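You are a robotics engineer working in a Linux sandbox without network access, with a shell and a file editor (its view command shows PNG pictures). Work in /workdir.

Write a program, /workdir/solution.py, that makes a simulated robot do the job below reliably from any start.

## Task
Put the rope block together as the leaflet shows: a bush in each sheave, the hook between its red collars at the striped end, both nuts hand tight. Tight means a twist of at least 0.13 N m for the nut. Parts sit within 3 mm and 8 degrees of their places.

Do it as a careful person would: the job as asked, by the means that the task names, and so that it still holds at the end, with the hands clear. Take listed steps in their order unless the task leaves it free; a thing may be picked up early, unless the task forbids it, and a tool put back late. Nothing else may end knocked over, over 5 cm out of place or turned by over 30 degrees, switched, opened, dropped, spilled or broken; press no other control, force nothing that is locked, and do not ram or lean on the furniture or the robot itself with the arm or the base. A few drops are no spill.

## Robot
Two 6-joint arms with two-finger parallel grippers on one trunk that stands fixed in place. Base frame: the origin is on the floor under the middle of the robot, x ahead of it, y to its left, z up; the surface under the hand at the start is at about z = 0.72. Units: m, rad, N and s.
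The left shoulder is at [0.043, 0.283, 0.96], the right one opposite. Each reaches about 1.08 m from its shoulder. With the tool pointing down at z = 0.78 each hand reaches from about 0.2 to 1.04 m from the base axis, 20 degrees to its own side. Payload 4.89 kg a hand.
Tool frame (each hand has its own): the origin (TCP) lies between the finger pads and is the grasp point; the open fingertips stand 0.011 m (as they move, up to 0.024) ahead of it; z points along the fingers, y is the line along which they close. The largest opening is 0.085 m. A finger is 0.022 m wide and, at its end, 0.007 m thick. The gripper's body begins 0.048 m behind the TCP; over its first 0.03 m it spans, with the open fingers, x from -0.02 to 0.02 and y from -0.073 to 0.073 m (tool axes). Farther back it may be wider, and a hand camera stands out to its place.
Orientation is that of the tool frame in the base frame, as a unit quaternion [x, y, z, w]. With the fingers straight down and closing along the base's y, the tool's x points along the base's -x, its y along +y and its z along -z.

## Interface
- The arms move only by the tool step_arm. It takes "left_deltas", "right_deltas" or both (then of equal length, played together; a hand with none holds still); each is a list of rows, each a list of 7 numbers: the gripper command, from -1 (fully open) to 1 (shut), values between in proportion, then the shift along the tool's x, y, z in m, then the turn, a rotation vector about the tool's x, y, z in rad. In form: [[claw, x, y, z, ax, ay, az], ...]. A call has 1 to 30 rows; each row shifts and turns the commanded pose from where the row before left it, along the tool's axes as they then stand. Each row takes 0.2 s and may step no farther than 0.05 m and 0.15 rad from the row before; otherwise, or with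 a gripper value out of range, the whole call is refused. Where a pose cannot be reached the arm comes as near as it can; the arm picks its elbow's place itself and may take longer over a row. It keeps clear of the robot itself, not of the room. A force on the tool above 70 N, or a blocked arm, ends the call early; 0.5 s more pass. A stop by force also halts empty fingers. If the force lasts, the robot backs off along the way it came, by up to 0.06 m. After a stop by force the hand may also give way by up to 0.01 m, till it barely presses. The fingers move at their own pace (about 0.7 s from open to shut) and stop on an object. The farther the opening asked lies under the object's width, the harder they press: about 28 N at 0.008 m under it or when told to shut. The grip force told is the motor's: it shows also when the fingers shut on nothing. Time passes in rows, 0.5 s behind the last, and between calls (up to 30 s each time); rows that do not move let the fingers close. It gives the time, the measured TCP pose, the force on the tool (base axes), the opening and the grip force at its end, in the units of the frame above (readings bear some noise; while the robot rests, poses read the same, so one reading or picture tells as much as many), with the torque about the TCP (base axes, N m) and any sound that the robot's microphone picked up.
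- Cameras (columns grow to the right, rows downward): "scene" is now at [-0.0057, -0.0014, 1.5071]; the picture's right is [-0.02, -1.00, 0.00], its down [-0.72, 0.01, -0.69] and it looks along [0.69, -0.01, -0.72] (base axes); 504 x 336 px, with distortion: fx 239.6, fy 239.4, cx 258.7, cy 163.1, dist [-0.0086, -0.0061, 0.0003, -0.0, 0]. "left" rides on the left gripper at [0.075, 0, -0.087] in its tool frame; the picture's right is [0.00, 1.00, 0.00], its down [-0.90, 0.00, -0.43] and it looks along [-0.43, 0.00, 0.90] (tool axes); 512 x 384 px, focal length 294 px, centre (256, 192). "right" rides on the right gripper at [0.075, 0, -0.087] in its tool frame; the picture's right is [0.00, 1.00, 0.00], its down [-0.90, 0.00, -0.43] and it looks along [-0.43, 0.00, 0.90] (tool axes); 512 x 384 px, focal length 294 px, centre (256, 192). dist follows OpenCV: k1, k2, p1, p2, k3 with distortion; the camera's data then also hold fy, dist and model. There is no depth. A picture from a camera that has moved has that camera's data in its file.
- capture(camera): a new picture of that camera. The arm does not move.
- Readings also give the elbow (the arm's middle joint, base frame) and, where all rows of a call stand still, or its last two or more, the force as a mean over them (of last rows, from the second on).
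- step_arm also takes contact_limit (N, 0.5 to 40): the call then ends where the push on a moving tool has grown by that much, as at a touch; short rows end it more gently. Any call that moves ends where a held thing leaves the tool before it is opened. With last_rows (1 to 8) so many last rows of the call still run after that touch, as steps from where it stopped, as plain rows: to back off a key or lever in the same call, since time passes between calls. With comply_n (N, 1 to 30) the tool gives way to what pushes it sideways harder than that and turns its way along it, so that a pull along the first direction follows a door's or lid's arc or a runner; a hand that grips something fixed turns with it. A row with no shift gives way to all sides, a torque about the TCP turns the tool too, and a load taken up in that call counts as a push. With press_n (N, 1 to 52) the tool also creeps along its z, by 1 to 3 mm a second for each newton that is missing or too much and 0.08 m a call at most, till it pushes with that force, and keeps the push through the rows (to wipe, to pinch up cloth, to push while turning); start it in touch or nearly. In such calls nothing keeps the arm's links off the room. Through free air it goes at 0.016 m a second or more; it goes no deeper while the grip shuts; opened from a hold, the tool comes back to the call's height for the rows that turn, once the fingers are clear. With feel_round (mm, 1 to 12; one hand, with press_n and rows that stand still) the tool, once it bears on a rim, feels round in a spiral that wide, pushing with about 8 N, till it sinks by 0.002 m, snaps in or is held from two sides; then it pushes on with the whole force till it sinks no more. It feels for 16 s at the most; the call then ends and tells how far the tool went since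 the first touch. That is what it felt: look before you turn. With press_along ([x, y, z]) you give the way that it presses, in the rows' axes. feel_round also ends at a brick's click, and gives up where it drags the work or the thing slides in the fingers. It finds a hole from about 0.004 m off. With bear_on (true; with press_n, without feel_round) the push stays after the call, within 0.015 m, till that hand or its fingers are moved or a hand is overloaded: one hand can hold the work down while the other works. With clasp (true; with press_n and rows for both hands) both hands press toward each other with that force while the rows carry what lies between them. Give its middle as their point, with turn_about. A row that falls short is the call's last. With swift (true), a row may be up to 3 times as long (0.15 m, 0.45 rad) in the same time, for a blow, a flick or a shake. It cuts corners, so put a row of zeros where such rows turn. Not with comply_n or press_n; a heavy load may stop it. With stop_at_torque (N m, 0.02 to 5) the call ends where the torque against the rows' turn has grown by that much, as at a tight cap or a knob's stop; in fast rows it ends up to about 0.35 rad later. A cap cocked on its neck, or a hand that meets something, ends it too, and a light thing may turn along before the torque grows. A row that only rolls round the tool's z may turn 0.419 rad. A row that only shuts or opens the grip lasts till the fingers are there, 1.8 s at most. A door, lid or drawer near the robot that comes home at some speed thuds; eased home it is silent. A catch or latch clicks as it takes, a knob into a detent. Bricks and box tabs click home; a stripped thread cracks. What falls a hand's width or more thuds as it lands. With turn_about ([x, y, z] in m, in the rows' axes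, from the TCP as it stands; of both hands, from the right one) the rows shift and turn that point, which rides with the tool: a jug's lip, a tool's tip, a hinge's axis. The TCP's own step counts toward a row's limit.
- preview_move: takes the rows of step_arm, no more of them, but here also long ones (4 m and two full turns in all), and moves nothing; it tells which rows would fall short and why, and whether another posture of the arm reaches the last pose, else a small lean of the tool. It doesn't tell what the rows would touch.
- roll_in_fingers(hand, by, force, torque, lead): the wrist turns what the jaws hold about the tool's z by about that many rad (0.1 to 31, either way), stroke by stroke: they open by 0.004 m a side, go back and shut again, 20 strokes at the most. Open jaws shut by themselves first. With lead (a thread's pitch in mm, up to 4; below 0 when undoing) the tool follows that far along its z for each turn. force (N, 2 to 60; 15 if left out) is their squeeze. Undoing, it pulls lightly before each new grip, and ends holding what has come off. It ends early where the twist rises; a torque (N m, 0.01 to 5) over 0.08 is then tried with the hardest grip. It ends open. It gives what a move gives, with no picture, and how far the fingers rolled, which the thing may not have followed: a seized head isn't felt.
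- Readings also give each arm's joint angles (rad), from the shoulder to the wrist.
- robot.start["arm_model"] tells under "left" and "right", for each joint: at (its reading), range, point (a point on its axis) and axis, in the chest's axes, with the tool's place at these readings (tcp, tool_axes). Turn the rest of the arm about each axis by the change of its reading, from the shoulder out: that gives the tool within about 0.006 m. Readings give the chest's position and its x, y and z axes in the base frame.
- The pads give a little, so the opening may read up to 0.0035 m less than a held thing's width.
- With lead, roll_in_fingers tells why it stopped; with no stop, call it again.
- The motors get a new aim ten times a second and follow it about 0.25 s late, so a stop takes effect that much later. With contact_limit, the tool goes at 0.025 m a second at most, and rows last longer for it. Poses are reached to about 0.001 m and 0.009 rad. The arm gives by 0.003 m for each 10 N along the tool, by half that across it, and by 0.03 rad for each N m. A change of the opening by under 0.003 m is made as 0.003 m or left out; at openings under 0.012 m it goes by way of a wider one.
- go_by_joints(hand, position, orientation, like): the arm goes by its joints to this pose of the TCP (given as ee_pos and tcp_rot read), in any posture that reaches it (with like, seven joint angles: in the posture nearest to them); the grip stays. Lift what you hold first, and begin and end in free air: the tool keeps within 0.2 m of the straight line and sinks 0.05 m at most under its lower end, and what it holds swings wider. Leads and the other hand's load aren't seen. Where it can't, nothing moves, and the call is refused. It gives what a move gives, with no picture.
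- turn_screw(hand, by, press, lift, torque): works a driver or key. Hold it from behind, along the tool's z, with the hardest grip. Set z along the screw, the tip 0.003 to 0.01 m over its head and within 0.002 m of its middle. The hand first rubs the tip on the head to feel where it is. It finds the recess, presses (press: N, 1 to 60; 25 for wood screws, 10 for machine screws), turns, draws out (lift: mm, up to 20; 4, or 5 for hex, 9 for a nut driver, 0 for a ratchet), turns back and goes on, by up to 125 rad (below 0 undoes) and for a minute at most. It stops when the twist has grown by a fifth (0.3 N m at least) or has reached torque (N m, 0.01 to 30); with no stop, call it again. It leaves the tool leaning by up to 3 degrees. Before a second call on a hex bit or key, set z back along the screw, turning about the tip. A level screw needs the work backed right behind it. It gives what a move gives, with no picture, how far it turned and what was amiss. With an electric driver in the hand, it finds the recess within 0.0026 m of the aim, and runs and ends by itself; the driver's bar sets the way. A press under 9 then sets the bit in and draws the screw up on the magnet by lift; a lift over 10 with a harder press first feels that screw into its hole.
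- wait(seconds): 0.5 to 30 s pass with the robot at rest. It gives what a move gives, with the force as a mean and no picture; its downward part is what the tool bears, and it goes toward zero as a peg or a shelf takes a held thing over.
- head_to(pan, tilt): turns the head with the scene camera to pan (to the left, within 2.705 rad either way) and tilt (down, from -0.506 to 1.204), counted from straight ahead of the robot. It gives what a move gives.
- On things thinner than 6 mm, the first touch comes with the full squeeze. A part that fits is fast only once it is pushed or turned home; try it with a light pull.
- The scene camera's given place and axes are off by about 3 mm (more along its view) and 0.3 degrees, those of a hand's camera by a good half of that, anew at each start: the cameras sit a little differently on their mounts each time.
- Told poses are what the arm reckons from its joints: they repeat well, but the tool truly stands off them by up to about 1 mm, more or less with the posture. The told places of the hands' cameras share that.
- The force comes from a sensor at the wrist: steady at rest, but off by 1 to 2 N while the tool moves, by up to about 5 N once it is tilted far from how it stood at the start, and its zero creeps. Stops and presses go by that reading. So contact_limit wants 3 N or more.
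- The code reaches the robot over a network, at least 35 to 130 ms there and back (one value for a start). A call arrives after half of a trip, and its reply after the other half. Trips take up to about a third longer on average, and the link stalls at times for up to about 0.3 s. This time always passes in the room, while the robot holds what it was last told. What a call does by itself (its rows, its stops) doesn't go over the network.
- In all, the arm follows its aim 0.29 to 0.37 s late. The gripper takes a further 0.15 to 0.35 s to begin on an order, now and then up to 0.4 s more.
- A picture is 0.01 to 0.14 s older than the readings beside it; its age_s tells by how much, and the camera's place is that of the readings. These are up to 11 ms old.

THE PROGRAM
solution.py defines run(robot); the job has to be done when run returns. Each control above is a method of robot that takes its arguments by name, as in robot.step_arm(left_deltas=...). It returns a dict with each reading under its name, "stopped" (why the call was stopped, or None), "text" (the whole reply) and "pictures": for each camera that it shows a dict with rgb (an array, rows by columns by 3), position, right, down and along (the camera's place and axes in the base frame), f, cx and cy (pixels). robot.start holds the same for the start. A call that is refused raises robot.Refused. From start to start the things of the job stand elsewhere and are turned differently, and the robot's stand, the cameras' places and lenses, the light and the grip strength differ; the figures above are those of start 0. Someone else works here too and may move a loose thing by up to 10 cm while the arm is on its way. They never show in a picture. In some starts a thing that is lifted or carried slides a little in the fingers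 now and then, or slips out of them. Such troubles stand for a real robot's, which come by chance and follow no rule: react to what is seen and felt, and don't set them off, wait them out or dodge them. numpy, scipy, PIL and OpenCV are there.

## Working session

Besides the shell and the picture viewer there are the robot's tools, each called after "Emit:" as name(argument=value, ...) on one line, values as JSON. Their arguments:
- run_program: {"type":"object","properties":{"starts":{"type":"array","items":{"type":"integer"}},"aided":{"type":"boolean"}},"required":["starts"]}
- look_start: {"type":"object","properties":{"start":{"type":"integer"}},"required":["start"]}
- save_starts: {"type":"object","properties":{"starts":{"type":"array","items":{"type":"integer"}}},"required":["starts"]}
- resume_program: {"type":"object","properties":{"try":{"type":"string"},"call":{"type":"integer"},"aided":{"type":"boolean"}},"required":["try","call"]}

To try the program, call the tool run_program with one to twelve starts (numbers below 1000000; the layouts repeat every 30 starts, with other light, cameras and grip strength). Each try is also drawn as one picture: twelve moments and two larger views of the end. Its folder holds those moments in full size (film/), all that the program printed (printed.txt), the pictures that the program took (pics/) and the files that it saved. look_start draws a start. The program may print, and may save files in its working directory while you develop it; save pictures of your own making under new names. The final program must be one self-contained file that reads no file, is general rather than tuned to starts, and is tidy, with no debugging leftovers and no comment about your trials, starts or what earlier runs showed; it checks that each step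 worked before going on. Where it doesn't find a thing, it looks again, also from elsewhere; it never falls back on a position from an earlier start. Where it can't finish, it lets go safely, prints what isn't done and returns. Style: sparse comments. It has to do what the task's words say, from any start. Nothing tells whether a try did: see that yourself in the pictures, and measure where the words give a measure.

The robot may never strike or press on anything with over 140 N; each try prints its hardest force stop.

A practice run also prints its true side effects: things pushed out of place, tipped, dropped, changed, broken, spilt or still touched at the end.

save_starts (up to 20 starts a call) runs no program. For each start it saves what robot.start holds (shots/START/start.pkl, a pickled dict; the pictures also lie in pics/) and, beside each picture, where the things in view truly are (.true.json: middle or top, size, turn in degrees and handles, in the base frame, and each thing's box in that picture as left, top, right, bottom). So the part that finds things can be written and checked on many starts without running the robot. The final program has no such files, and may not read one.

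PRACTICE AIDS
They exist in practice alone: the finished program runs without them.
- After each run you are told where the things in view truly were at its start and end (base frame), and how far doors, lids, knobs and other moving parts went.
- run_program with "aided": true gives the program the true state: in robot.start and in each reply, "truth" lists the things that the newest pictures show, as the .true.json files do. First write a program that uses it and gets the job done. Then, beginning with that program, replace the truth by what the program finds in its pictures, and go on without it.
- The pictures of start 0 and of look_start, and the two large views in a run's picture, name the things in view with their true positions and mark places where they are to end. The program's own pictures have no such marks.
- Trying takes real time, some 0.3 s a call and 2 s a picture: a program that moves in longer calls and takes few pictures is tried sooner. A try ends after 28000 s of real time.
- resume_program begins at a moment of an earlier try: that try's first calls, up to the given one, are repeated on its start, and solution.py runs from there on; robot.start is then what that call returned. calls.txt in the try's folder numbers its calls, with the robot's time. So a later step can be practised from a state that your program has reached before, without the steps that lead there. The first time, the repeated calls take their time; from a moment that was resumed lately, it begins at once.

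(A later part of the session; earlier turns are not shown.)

View /workdir/dev/m.png

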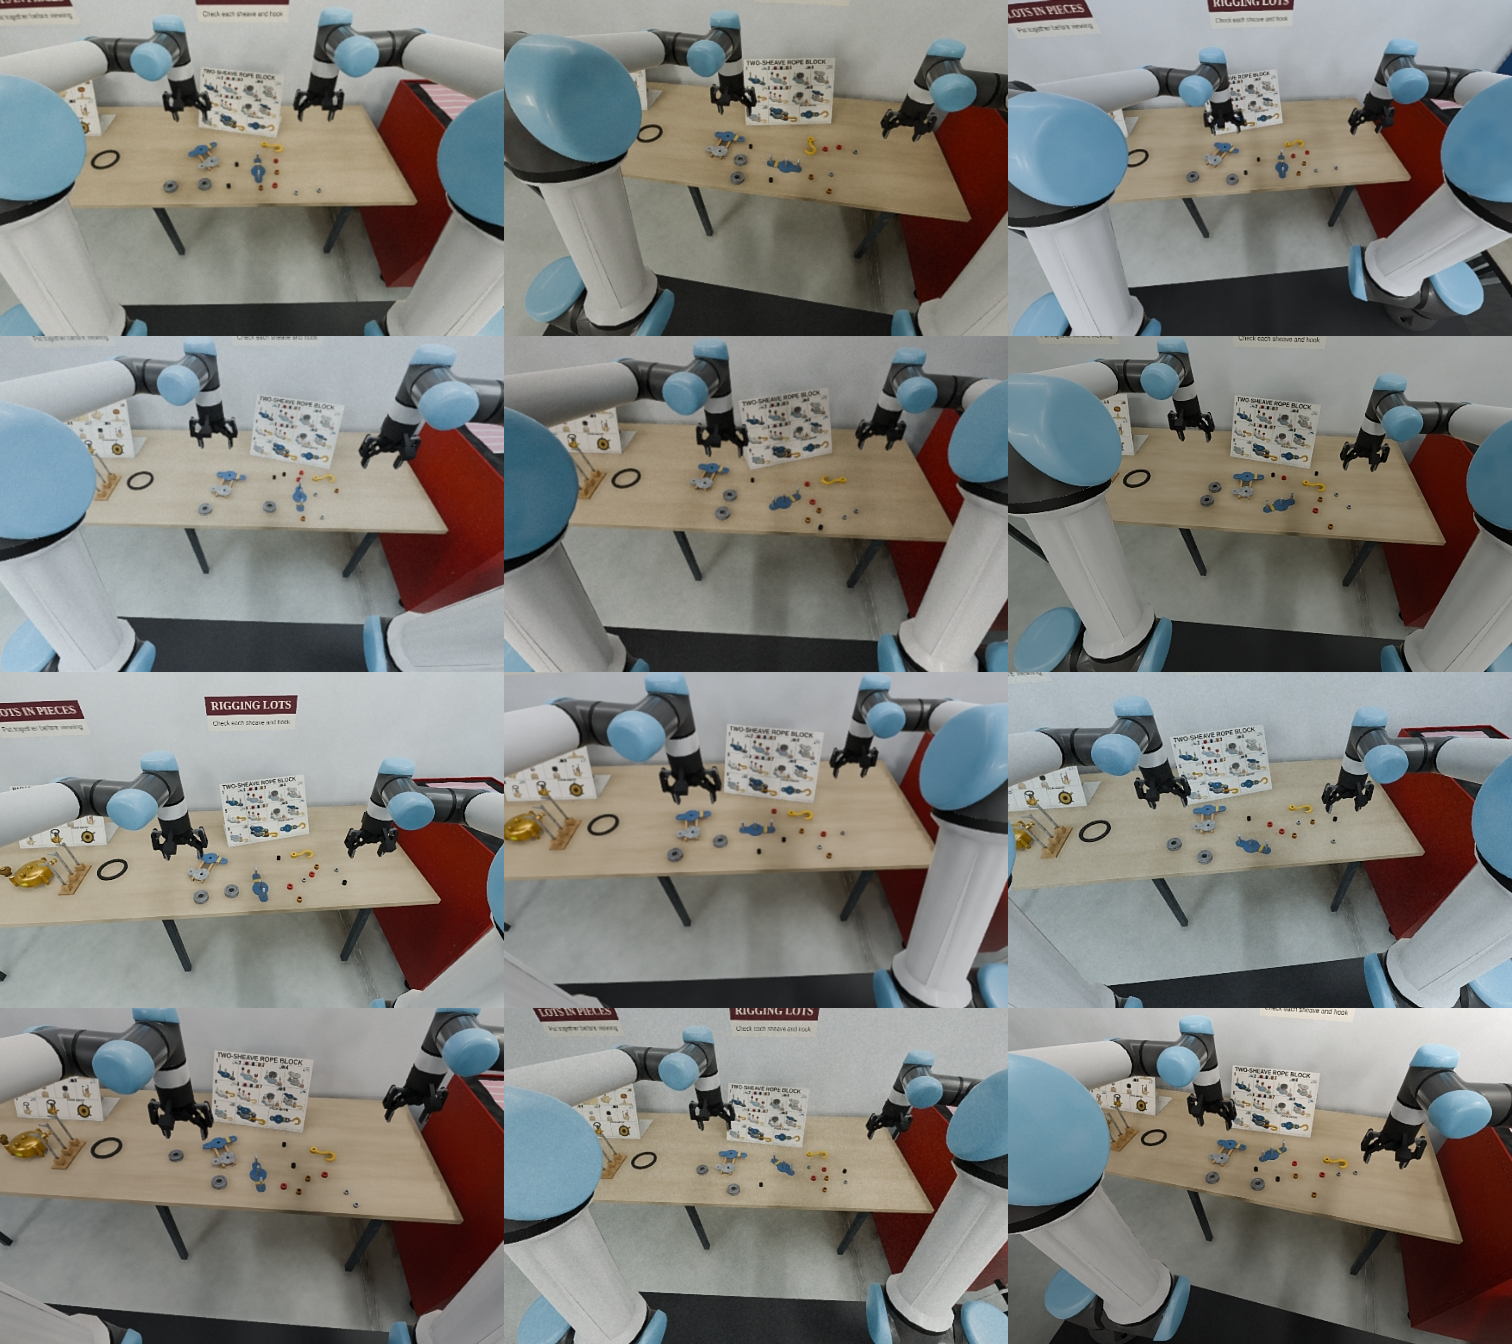

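```bash
cd /workdir; cat > dev/base.py <<'E'
import numpy as np, cv2, pickle, time
from scipy.spatial.transform import Rotation as Rot

def down(yaw=0.0):
    return Rot.from_euler('z', yaw).as_matrix() @ np.diag([-1.0, 1.0, -1.0])

class Arm:
    def __init__(s, bot, name):
        s.bot, s.name, s.claw = bot, name, -1.0
    @property
    def p(s): return np.array(s.bot.last[s.name + '_ee_pos'], float)
    @property
    def R(s): return Rot.from_quat(s.bot.last[s.name + '_tcp_rot']).as_matrix()
    @property
    def gap(s): return s.bot.last[s.name + '_finger_gap']
    @property
    def force(s): return np.array(s.bot.last[s.name + '_wrist_force'], float)
    def rows(s, p, R, step=0.045, turn=0.14, p0=None, R0=None):
        p0 = s.p if p0 is None else p0
        R0 = s.R if R0 is None else R0
        rv = Rot.from_matrix(R0.T @ R).as_rotvec()
        d = np.asarray(p) - p0
        n = max(1, int(np.ceil(max(np.linalg.norm(d) / step, np.linalg.norm(rv) / turn))))
        out = []
        for i in range(n):
            Ri = R0 @ Rot.from_rotvec(rv * i / n).as_matrix()
            out.append([s.claw, *(Ri.T @ d / n), *(rv / n)])
        return out
    def play(s, rows, **kw):
        for i in range(0, len(rows), 30):
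            r = s.bot.call('step_arm', **{s.name + '_deltas': [[float(v) for v in x] for x in rows[i:i + 30]]}, **kw)
            if r['stopped']: break
        return r
    def move(s, p, R=None, step=0.045, **kw):
        return s.play(s.rows(p, s.R if R is None else R, step), **kw)
    def grip(s, w):
        s.claw = float(np.clip(1 - 2 * w / 0.085, -1, 1))
        return s.play([[s.claw, 0, 0, 0, 0, 0, 0]])
    def snap(s, tag=None):
        r = s.bot.call('capture', camera=s.name)
        pic = r['pictures'][s.name]
        if tag:
            pickle.dump(dict(pic=pic, p=s.p, R=s.R, gap=s.gap, truth=r.get('truth')), open(tag + '.pkl', 'wb'))
            cv2.imwrite(tag + '.png', pic['rgb'][..., ::-1])
        return pic

class Bot:
    def __init__(s, robot):
        s.robot, s.last = robot, dict(robot.start)
        s.L, s.Rt = Arm(s, 'left'), Arm(s, 'right')
        s.verbose = False
    def call(s, name, **kw):
        r = getattr(s.robot, name)(**kw)
        s.last.update(r)
        if s.verbose: print('>>', name, r['text'], list(r['pictures']) if r.get('pictures') else None)
        return r
E
cat > dev/e1.py <<'E'
def run(robot):
    b = Bot(robot); b.verbose=True
    L, R = b.L, b.Rt
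    print([m for m in dir(robot) if not m.startswith('__')])
    R.move(np.array([0.6,-0.4,1.05]))
    for i,(y,z,x,t) in enumerate([(0.08,0.93,0.83,38),(0.17,0.93,0.88,38),(0.0,0.93,0.88,38),(0.17,0.85,0.86,38),(0.0,0.85,0.86,38)]):
        Rm = Rot.from_euler('y', -np.radians(t)).as_matrix() @ down()
        L.move(np.array([x,y,z]), Rm)
        L.snap(f'leaf{i}')
E
cat dev/base.py dev/e1.py > solution.py; grep -h -o '"name": "leaflet"[^}]*' shots/*/pics/*.true.json
```

```text
"name": "leaflet", "centre": [1.018, 0.107, 0.853], "size": [0.42, 0.193, 0.265], "yaw": -88.0, "tilt": 0, "foot_top_z": [0.72, 0.985], "box": [20, 269, 328, 384]
"name": "leaflet", "centre": [1.018, 0.107, 0.853], "size": [0.42, 0.193, 0.265], "yaw": -88.0, "tilt": 0, "foot_top_z": [0.72, 0.985], "box": [423, 264, 512, 341]
"name": "leaflet", "centre": [1.018, 0.107, 0.853], "size": [0.42, 0.193, 0.265], "yaw": -88.0, "tilt": 0, "foot_top_z": [0.72, 0.985], "box": [186, 72, 268, 136]
"name": "leaflet", "centre": [1.004, -0.018, 0.853], "size": [0.42, 0.193, 0.265], "yaw": -86.0, "tilt": 0, "foot_top_z": [0.72, 0.985], "box": [70, 278, 353, 384]
"name": "leaflet", "centre": [1.004, -0.018, 0.853], "size": [0.42, 0.193, 0.265], "yaw": -86.0, "tilt": 0, "foot_top_z": [0.72, 0.985], "box": [391, 288, 512, 369]
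"name": "leaflet", "centre": [1.004, -0.018, 0.853], "size": [0.42, 0.193, 0.265], "yaw": -86.0, "tilt": 0, "foot_top_z": [0.72, 0.985], "box": [172, 63, 261, 136]
"name": "leaflet", "centre": [1.031, -0.066, 0.853], "size": [0.42, 0.193, 0.265], "yaw": -70.0, "tilt": 0, "foot_top_z": [0.72, 0.985], "box": [128, 274, 267, 384]
"name": "leaflet", "centre": [1.031, -0.066, 0.853], "size": [0.42, 0.193, 0.265], "yaw": -70.0, "tilt": 0, "foot_top_z": [0.72, 0.985], "box": [288, 248, 512, 384]
"name": "leaflet", "centre": [1.031, -0.066, 0.853], "size": [0.42, 0.193, 0.265], "yaw": -70.0, "tilt": 0, "foot_top_z": [0.72, 0.985], "box": [234, 51, 328, 134]
"name": "leaflet", "centre": [1.026, -0.076, 0.853], "size": [0.42, 0.193, 0.265], "yaw": -103.0, "tilt": 0, "foot_top_z": [0.72, 0.985], "box": [20, 297, 251, 384]
"name": "leaflet", "centre": [1.026, -0.076, 0.853], "size": [0.42, 0.193, 0.265], "yaw": -103.0, "tilt": 0, "foot_top_z": [0.72, 0.985], "box": [268, 234, 512, 384]
"name": "leaflet", "centre": [1.026, -0.076, 0.853], "size": [0.42, 0.193, 0.265], "yaw": -103.0, "tilt": 0, "foot_top_z": [0.72, 0.985], "box": [220, 52, 320, 131]
```

Emit:
run_program(starts=[0], aided=true)

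```text
start 0: the program ran to its end; ended at 11 s after 11 calls; force stops 0; side effects: none; picture: runs/004_start0/film.png
truly, at the start (base frame, m): back cheek middle [0.713, -0.013, 0.75], turned 2.0 degrees; middle plate middle [0.743, 0.209, 0.736], turned -56.0 degrees; front cheek middle [0.837, 0.249, 0.736], turned -56.0 degrees; sheave middle [0.628, 0.212, 0.728], turned 75.0 degrees; bronze bush middle [0.606, -0.024, 0.728], turned -109.0 degrees; long spacer middle [0.741, 0.083, 0.728], turned -61.0 degrees; hook collar middle [0.619, -0.082, 0.726], turned -101.0 degrees; sheave middle [0.617, 0.351, 0.728], turned 4.0 degrees; bronze bush middle [0.691, -0.096, 0.728], turned -66.0 degrees; long spacer middle [0.617, 0.11, 0.728], turned 164.0 degrees; hook collar middle [0.763, -0.096, 0.726], turned -94.0 degrees; hook middle [0.86, -0.085, 0.727], turned -114.0 degrees; nut middle [0.581, -0.167, 0.725], turned 71.0 degrees; nut middle [0.591, -0.262, 0.725], turned -70.0 degrees; plate rest middle [0.79, 0.228, 0.727], turned -56.0 degrees
truly, at the end (base frame, m): back cheek middle [0.713, -0.013, 0.75], turned 2.0 degrees; middle plate middle [0.743, 0.209, 0.736], turned -56.0 degrees; sheave middle [0.628, 0.212, 0.728], turned 75.0 degrees; bronze bush middle [0.606, -0.024, 0.728], turned -109.0 degrees; hook collar middle [0.619, -0.082, 0.726], turned -101.0 degrees; bronze bush middle [0.691, -0.096, 0.728], turned -66.0 degrees; hook collar middle [0.763, -0.096, 0.726], turned -94.0 degrees; hook middle [0.86, -0.085, 0.727], turned -114.0 degrees; nut middle [0.581, -0.167, 0.725], turned 71.0 degrees; nut middle [0.591, -0.262, 0.725], turned -70.0 degrees; leaflet middle [1.072, 0.075, 0.853], turned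 -103.0 degrees
ot: [0.0, 0.944, 0.003, 0.329]
left_wrist_force: [1.5, 0.9, -0.3]
left_torque: [-0.15, 0.17, -0.09]
left_finger_gap: 0.0853
left_grasp_force: 0.2
left_joint angles: [0.393, 0.925, 0.0, 1.058, 2.611, 1.815, 0.311]
left_elbow: [0.371, 0.284, 1.216]
right_ee_pos: [0.5992, -0.3998, 1.0503]
right_tcp_rot: [0.0, 1.0, 0.0, 0.001]
right_wrist_force: [0.7, 0.1, 0.1]
right_torque: [-0.01, 0.1, 0.0]
right_finger_gap: 0.0853
right_grasp_force: 0.1
right_joint angles: [-0.213, 0.098, 0.0, 1.707, 1.806, 1.569, -0.215]
right_elbow: [0.102, -0.422, 1.383]
left joints allow a turn about the tool's z of: [3.316, -2.618]
chest position: [0.0, 0.0, 0.96]
chest axes: [[1.0, -0.0001, 0.0], [0.0001, 1.0, 0.0], [0.0, 0.0, 1.0]]
head pan, tilt: [-0.017, 0.808] None
>> capture taken ['left']
>> step_arm t: 9.3
left_ee_pos: [0.8605, 0.1701, 0.8513]
left_tcp_rot: [0.0, 0.946, -0.003, 0.323]
left_wrist_force: [1.3, 0.4, 0.0]
left_torque: [-0.07, 0.15, -0.03]
left_finger_gap: 0.0853
left_grasp_force: 0.0
left_joint angles: [0.171, 0.836, 0.0, 1.471, 2.957, 1.67, 0.138]
left_elbow: [0.3688, 0.3589, 1.2451]
right_ee_pos: [0.5997, -0.3991, 1.0504]
right_tcp_rot: [-0.001, 1.0, 0.0, 0.001]
right_wrist_force: [0.5, 0.1, -0.4]
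right_torque: [-0.01, 0.07, 0.0]
right_finger_gap: 0.0853
right_grasp_force: 0.0
right_joint angles: [-0.213, 0.098, 0.0, 1.707, 1.806, 1.569, -0.215]
right_elbow: [0.102, -0.422, 1.383]
left joints allow a turn about the tool's z of: [3.142, -2.793]
chest position: [0.0, 0.0001, 0.96]
chest axes: [[1.0, 0.0001, 0.0], [-0.0001, 1.0, -0.0001], [0.0, 0.0001, 1.0]]
head pan, tilt: [-0.017, 0.808] None
>> capture taken ['left']
>> step_arm t: 11.1
left_ee_pos: [0.8599, 0.0004, 0.8484]
left_tcp_rot: [0.001, 0.946, 0.002, 0.325]
left_wrist_force: [0.7, 0.5, -0.2]
left_torque: [-0.09, 0.08, -0.04]
left_finger_gap: 0.0853
left_grasp_force: 0.0
left_joint angles: [0.4, 0.983, 0.0, 1.166, 2.77, 1.815, 0.318]
left_elbow: [0.383, 0.276, 1.1961]
right_ee_pos: [0.5995, -0.3996, 1.0505]
right_tcp_rot: [-0.001, 1.0, 0.0, 0.001]
right_wrist_force: [0.4, 0.6, -0.5]
right_torque: [-0.09, 0.04, 0.01]
right_finger_gap: 0.0853
right_grasp_force: 0.1
right_joint angles: [-0.213, 0.098, 0.0, 1.707, 1.806, 1.571, -0.215]
right_elbow: [0.102, -0.422, 1.383]
left joints allow a turn about the tool's z of: [3.316, -2.618]
chest position: [0.0, -0.0001, 0.96]
chest axes: [[1.0, -0.0001, 0.0], [0.0001, 1.0, 0.0001], [0.0, -0.0001, 1.0]]
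head pan, tilt: [-0.017, 0.808] None
>> capture taken ['left']
```

```bash
cd /workdir; ls -R runs/004_start0; cat runs/004_start0/calls.txt; head -30 runs/004_start0/printed.txt; python3 -c "
from PIL import Image
Image.open('runs/004_start0/leaf0.png').rotate(180).resize((1280,960),Image.LANCZOS).save('dev/a.png')
ims=[Image.open(f'runs/004_start0/leaf{s}.png').rotate(180).resize((896,672),Image.LANCZOS) for s in range(1,5)]
W=Image.new('RGB',(896*2,672*2))
for i,m in enumerate(ims): W.paste(m,(896*(i%2),672*(i//2)))
W.save('dev/m.png')
"
```

```text
runs/004_start0:
calls.txt
film
film.png
leaf0.pkl
leaf0.png
leaf1.pkl
leaf1.png
leaf2.pkl
leaf2.png
leaf3.pkl
leaf3.png
leaf4.pkl
leaf4.png
pics
printed.txt
solution.py

runs/004_start0/film:
00_0s.png
01_0s.png
02_5s.png
03_5s.png
04_5s.png
05_5s.png
06_11s.png
07_11s.png
08_11s.png
09_11s.png
10_11s.png
11_11s.png

runs/004_start0/pics:
000_left.json
000_left.png
000_right.json
000_right.png
000_scene.json
000_scene.png
003_left.json
003_left.png
006_left.json
006_left.png
008_left.json
008_left.png
010_left.json
010_left.png
013_left.json
013_left.png
1 1.8 s step_arm
2 3.8 s step_arm
3 4.0 s capture
4 5.4 s step_arm
5 5.5 s capture
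6 7.3 s step_arm
7 7.5 s capture
8 9.3 s step_arm
9 9.4 s capture
10 11.1 s step_arm
11 11.2 s capture
['Refused', '_answer', '_n', 'start']
>> step_arm t: 1.8
left_ee_pos: [0.6576, 0.212, 1.0405]
left_tcp_rot: [0.0, 1.0, 0.0, 0.0]
left_wrist_force: [0.1, -0.3, -0.2]
left_torque: [0.05, 0.0, 0.0]
left_finger_gap: 0.0853
left_grasp_force: 0.0
left_joint angles: [0.12, 0.321, 0.0, 1.456, 1.777, 1.571, 0.12]
left_elbow: [0.1929, 0.3971, 1.363]
right_ee_pos: [0.5993, -0.3998, 1.0502]
right_tcp_rot: [-0.001, 1.0, 0.002, 0.001]
right_wrist_force: [0.1, 0.4, -0.1]
right_torque: [-0.06, 0.02, 0.0]
right_finger_gap: 0.0853
right_grasp_force: 0.0
right_joint angles: [-0.215, 0.096, 0.0, 1.709, 1.806, 1.567, -0.216]
right_elbow: [0.102, -0.422, 1.383]
right joints allow a turn about the tool's z of: [3.142, -2.793]
chest position: [0.0, -0.0001, 0.96]
chest axes: [[1.0, -0.0001, 0.0], [0.0001, 1.0, 0.0001], [0.0, -0.0001, 1.0]]
head pan, tilt: [-0.017, 0.808] None
>> step_arm t: 3.8
left_ee_pos: [0.8296, 0.0804, 0.9306]
left_tcp_rot: [-0.001, 0.947, -0.001, 0.322]
left_wrist_force: [1.0, 1.0, -0.1]
left_torque: [-0.16, 0.1, -0.09]
left_finger_gap: 0.0853
left_grasp_force: 0.0
left_joint angles: [0.309, 0.737, 0.0, 1.407, 2.777, 1.756, 0.25]
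```

View /workdir/dev/a.png

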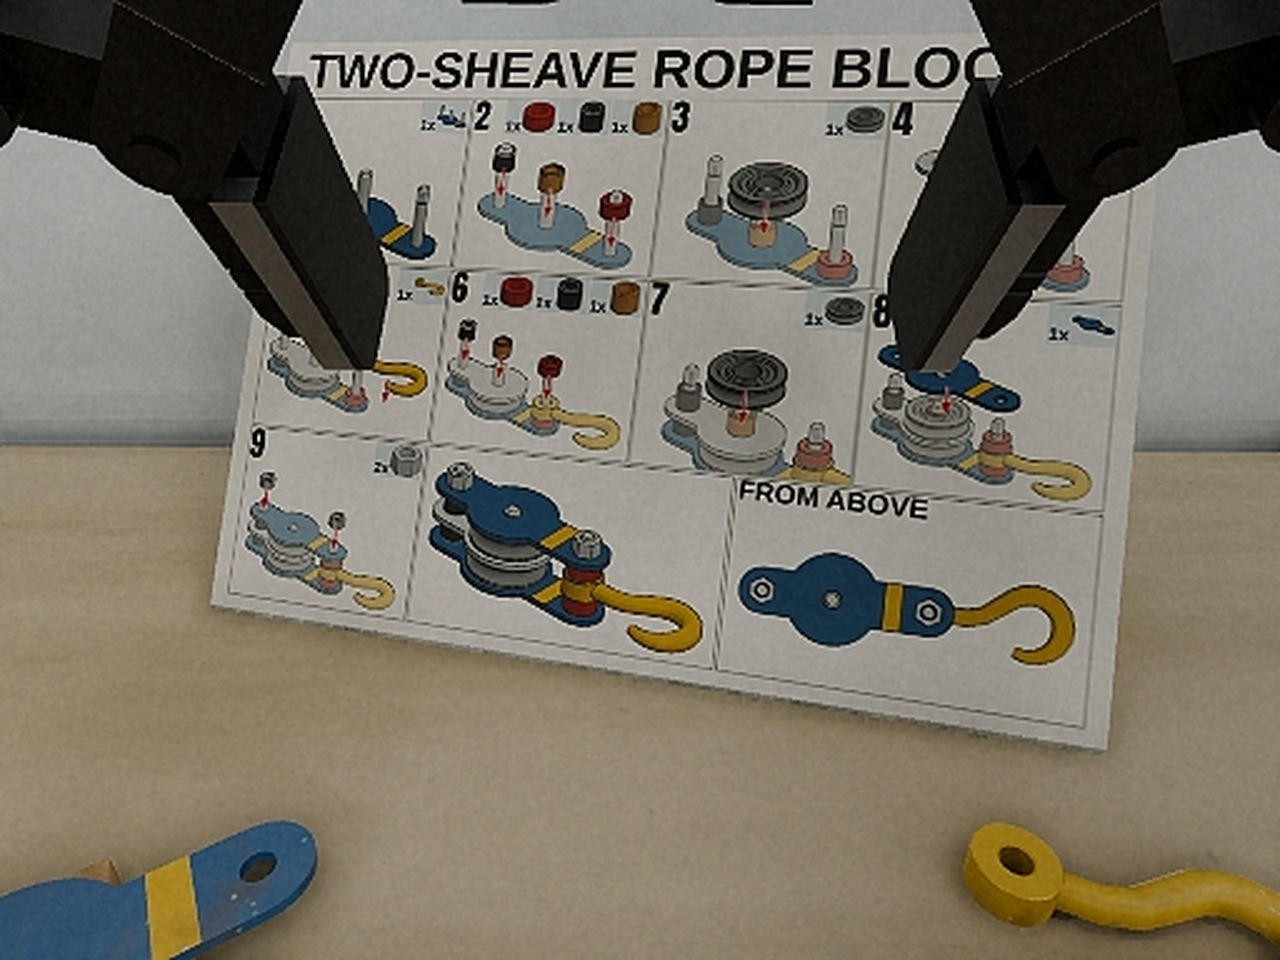

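View /workdir/dev/m.png

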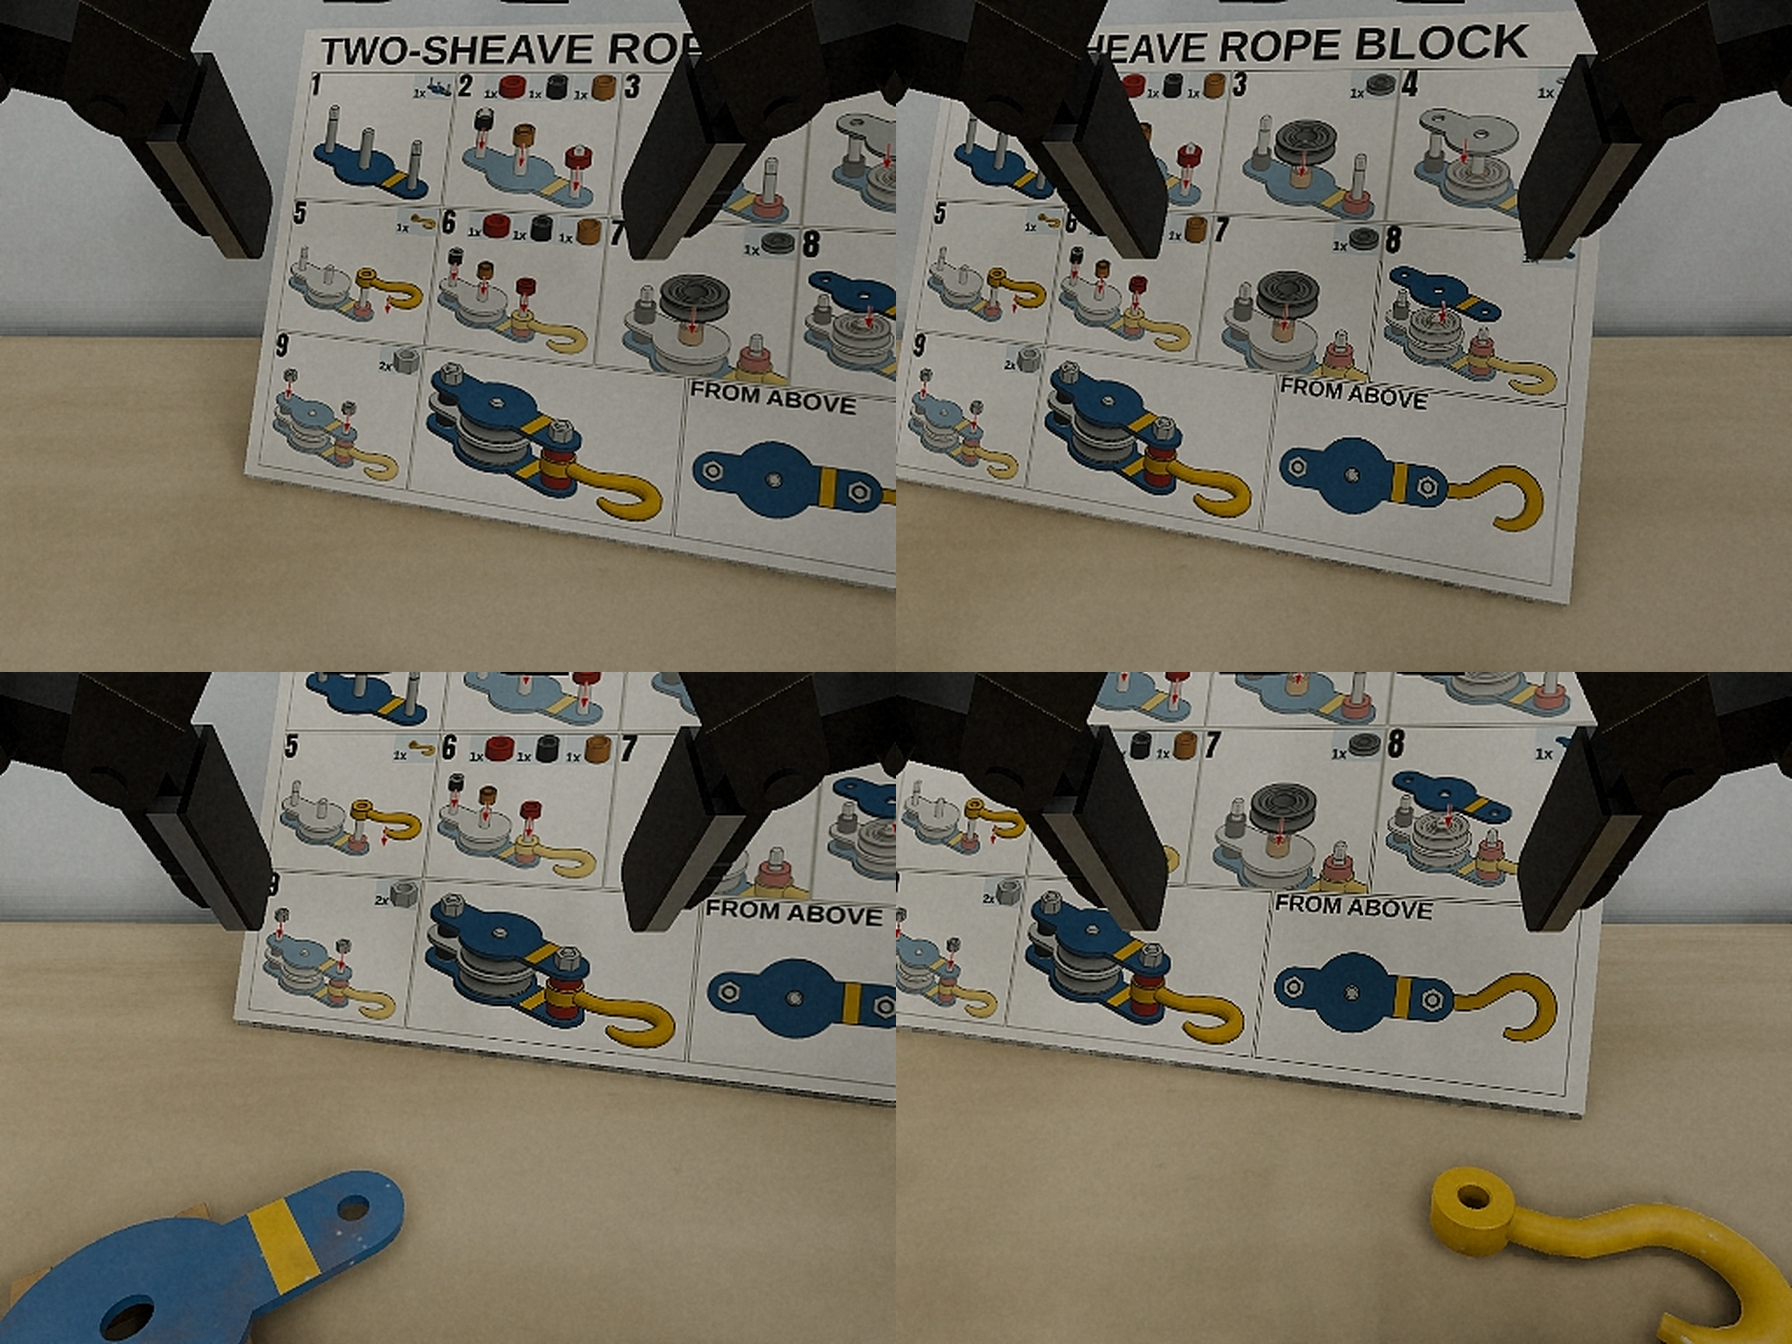

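```bash
cd /workdir; cat > dev/e2.py <<'E'
def run(robot):
    b = Bot(robot)
    L, R = b.L, b.Rt
    th = robot.start['truth']
    print(type(th), str(th)[:300])
    if isinstance(th, dict): th = th['things']
    def get(n): return [np.array(t['centre']) for t in th if t['name']==n]
    R.move(np.array([0.6,-0.45,1.0]))
    def view(A, c, tag, yaws=(0,), h=0.06, tilt=0):
        for y in yaws:
            Rm = down(np.radians(y)) @ Rot.from_euler('y', np.radians(tilt)).as_matrix()
            A.move(c - Rm[:,2]*h, Rm)
            A.move(c - Rm[:,2]*h, Rm)
            A.snap(f'{tag}_{y}_{tilt}')
    view(L, get('sheave')[0], 'sheave', (0,), 0.05)
    view(L, get('sheave')[0], 'sheave', (0,), 0.06, 25)
    view(L, get('middle plate')[0], 'mid', (-56,34), 0.06)
    view(L, get('front cheek')[0], 'front', (-56,34), 0.07)
    view(L, get('front cheek')[0], 'front', (34,), 0.08, 25)
    L.move(np.array([0.6,0.45,1.0]), down())
    c = get('back cheek')[0]
    view(R, c+[0,0,0.05], 'backhi', (0,), 0.06)
    view(R, c, 'back', (0,-90,90), 0.07)
    view(R, c, 'back', (90,), 0.08, 25)
    view(R, c, 'back', (90,), 0.08, -30)
    R.move(R.p+[0,0,0.05], down())
    view(R, get('hook')[0], 'hook', (0,), 0.06)
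    view(R, get('hook')[0], 'hook', (0,), 0.07, 25)
    view(R, get('hook')[0], 'hook', (0,), 0.07, -25)
    R.move(R.p+[0,0,0.06], down())
    for n,t in (('hook collar','collar'),('bronze bush','bush'),('nut','nut'),('long spacer','spacer')):
        c = sorted(get(n), key=lambda v:v[0])[0]
        R.move(c+[0,0,0.1], down())
        view(R, c, t, (0,), 0.03)
        view(R, c, t, (0,), 0.04, 25)
        R.move(c+[0,0,0.1], down())
E
cat dev/base.py dev/e2.py > solution.py; python3 - <<'E'
import json,glob
from collections import defaultdict
D=defaultdict(dict)
for s in range(30):
    for c in ['scene','left','right']:
        for t in json.load(open(f'/workdir/shots/{s}/pics/000_{c}.true.json'))['things']:
            D[t['name']][(s,tuple(t['centre']))]=t
import numpy as np
for n,v in D.items():
    c=np.array([t['centre'] for t in v.values()])
    print(n,len(v),c.min(0),c.max(0),{tuple(t['size']) for t in v.values()},{t['tilt'] for t in v.values()},{tuple(t['foot_top_z']) for t in v.values()})
    if n in('back cheek','hook','plate rest'): print('   ',[int(t['yaw']) for t in v.values()])
E
```

```text
back cheek 30 [ 0.631 -0.163  0.75 ] [0.82  0.325 0.75 ] {(0.15, 0.066, 0.06)} {0} {(0.72, 0.78)}
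    [2, 83, -5, 178, -59, 117, 12, -92, -115, -167, 46, -43, -43, 84, -63, 166, 169, -19, -12, 1, 1, 52, 12, -65, 57, 11, -152, -109, 1, -124]
middle plate 30 [0.505 0.104 0.736] [0.762 0.539 0.736] {(0.1, 0.066, 0.004)} {0} {(0.734, 0.738)}
front cheek 30 [0.607 0.128 0.736] [0.857 0.536 0.736] {(0.15, 0.066, 0.004)} {0} {(0.734, 0.738)}
sheave 60 [ 0.466 -0.092  0.728] [0.756 0.43  0.728] {(0.057, 0.057, 0.016)} {0} {(0.72, 0.736)}
bronze bush 60 [ 0.568 -0.335  0.728] [0.831 0.13  0.728] {(0.019, 0.019, 0.017)} {0} {(0.72, 0.737)}
long spacer 59 [ 0.555 -0.435  0.728] [0.941 0.336 0.728] {(0.017, 0.018, 0.017)} {0} {(0.72, 0.737)}
hook collar 60 [ 0.608 -0.32   0.726] [0.86  0.158 0.726] {(0.023, 0.024, 0.012)} {0} {(0.72, 0.732)}
hook 30 [ 0.783 -0.291  0.727] [0.886 0.246 0.727] {(0.112, 0.061, 0.019)} {0} {(0.718, 0.736)}
    [-114, -179, -86, -88, 90, -110, -87, -100, -102, -117, -94, -95, -24, 0, 87, -59, -86, 175, -80, -70, -109, 171, -98, -77, -73, -89, -100, 19, -93, -106]
nut 60 [ 0.562 -0.408  0.725] [0.822 0.088 0.725] {(0.017, 0.02, 0.011)} {0} {(0.72, 0.731)}
plate rest 30 [0.556 0.118 0.727] [0.809 0.537 0.727] {(0.054, 0.17, 0.014)} {0} {(0.72, 0.734)}
    [-56, -98, -120, -100, -101, -88, -110, -82, -89, -62, -93, -95, -81, -85, -62, -123, -80, -79, -82, -118, -62, -90, -93, -102, -121, -68, -110, -119, -62, -92]
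leaflet 4 [ 1.004 -0.076  0.853] [1.031 0.107 0.853] {(0.42, 0.193, 0.265)} {0} {(0.72, 0.985)}
```

Emit:
run_program(starts=[0], aided=true)

```text
start 0: the program ran to its end; ended at 103 s after 84 calls; force stops 0; side effects: none; picture: runs/005_start0/film.png
truly, at the start (base frame, m): back cheek middle [0.713, -0.013, 0.75], turned 2.0 degrees; middle plate middle [0.743, 0.209, 0.736], turned -56.0 degrees; front cheek middle [0.837, 0.249, 0.736], turned -56.0 degrees; sheave middle [0.628, 0.212, 0.728], turned 75.0 degrees; bronze bush middle [0.606, -0.024, 0.728], turned -109.0 degrees; long spacer middle [0.741, 0.083, 0.728], turned -61.0 degrees; hook collar middle [0.619, -0.082, 0.726], turned -101.0 degrees; sheave middle [0.617, 0.351, 0.728], turned 4.0 degrees; bronze bush middle [0.691, -0.096, 0.728], turned -66.0 degrees; long spacer middle [0.617, 0.11, 0.728], turned 164.0 degrees; hook collar middle [0.763, -0.096, 0.726], turned -94.0 degrees; hook middle [0.86, -0.085, 0.727], turned -114.0 degrees; nut middle [0.581, -0.167, 0.725], turned 71.0 degrees; nut middle [0.591, -0.262, 0.725], turned -70.0 degrees; plate rest middle [0.79, 0.228, 0.727], turned -56.0 degrees
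truly, at the end (base frame, m): back cheek middle [0.713, -0.013, 0.75], turned 2.0 degrees; middle plate middle [0.743, 0.209, 0.736], turned -56.0 degrees; front cheek middle [0.837, 0.249, 0.736], turned -56.0 degrees; sheave middle [0.628, 0.212, 0.728], turned 75.0 degrees; bronze bush middle [0.606, -0.024, 0.728], turned -109.0 degrees; long spacer middle [0.741, 0.083, 0.728], turned -61.0 degrees; hook collar middle [0.619, -0.082, 0.726], turned -101.0 degrees; sheave middle [0.617, 0.351, 0.728], turned 4.0 degrees; bronze bush middle [0.691, -0.096, 0.728], turned -66.0 degrees; long spacer middle [0.617, 0.11, 0.728], turned 164.0 degrees; hook collar middle [0.763, -0.096, 0.726], turned -94.0 degrees; hook middle [0.88, 0.0, 0.727], turned -117.0 degrees; plate rest middle [0.79, 0.228, 0.727], turned -56.0 degrees; pan ring middle [0.785, 0.695, 0.724], turned -90.0 degrees; stove leg middle [0.677, 0.845, 0.808], turned -90.0 degrees; stove leg middle [0.732, 0.845, 0.808], turned -90.0 degrees
<class 'list'> [{'name': 'back cheek', 'centre': [0.713, -0.013, 0.75], 'size': [0.15, 0.066, 0.06], 'yaw': 2.0, 'tilt': 0, 'foot_top_z': [0.72, 0.78]}, {'name': 'middle plate', 'centre': [0.743, 0.209, 0.736], 'size': [0.1, 0.066, 0.004], 'yaw': -56.0, 'tilt': 0, 'foot_top_z': [0.734, 0.738]}, {'name': 'front che
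```

```bash
cd /workdir; cat > dev/mont.py <<'E'
import sys
from PIL import Image, ImageDraw
def mont(files,out,cols=3,scale=1.0,crop=None):
    ims=[]
    for f in files:
        m=Image.open(f).convert('RGB')
        if crop: m=m.crop(crop)
        m=m.resize((int(m.width*scale),int(m.height*scale)),Image.LANCZOS)
        ImageDraw.Draw(m).text((3,3),'/'.join(f.split('/')[-2:]),fill=(255,0,255))
        ims.append(m)
    w,h=ims[0].size
    W=Image.new('RGB',(w*cols,h*((len(ims)+cols-1)//cols)))
    for i,m in enumerate(ims): W.paste(m,(w*(i%cols),h*(i//cols)))
    W.save(out)
if __name__=='__main__':
    import argparse
    a=argparse.ArgumentParser(); a.add_argument('files',nargs='+'); a.add_argument('-o',default='/workdir/dev/m.png'); a.add_argument('-c',type=int,default=3); a.add_argument('-s',type=float,default=1); a.add_argument('--crop',default=None)
    a=a.parse_args()
    mont(a.files,a.o,a.c,a.s,tuple(map(int,a.crop.split(','))) if a.crop else None)
E
cd runs/005_start0; python3 ../../dev/mont.py sheave*.png mid*.png front*.png back*.png -c 3 -s 1.1 -o ../../dev/a.png;  python3 ../../dev/mont.py hook*.png collar*.png bush*.png nut*.png spacer*.png -c 3 -s 1.1
```

```text
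(no output)
```

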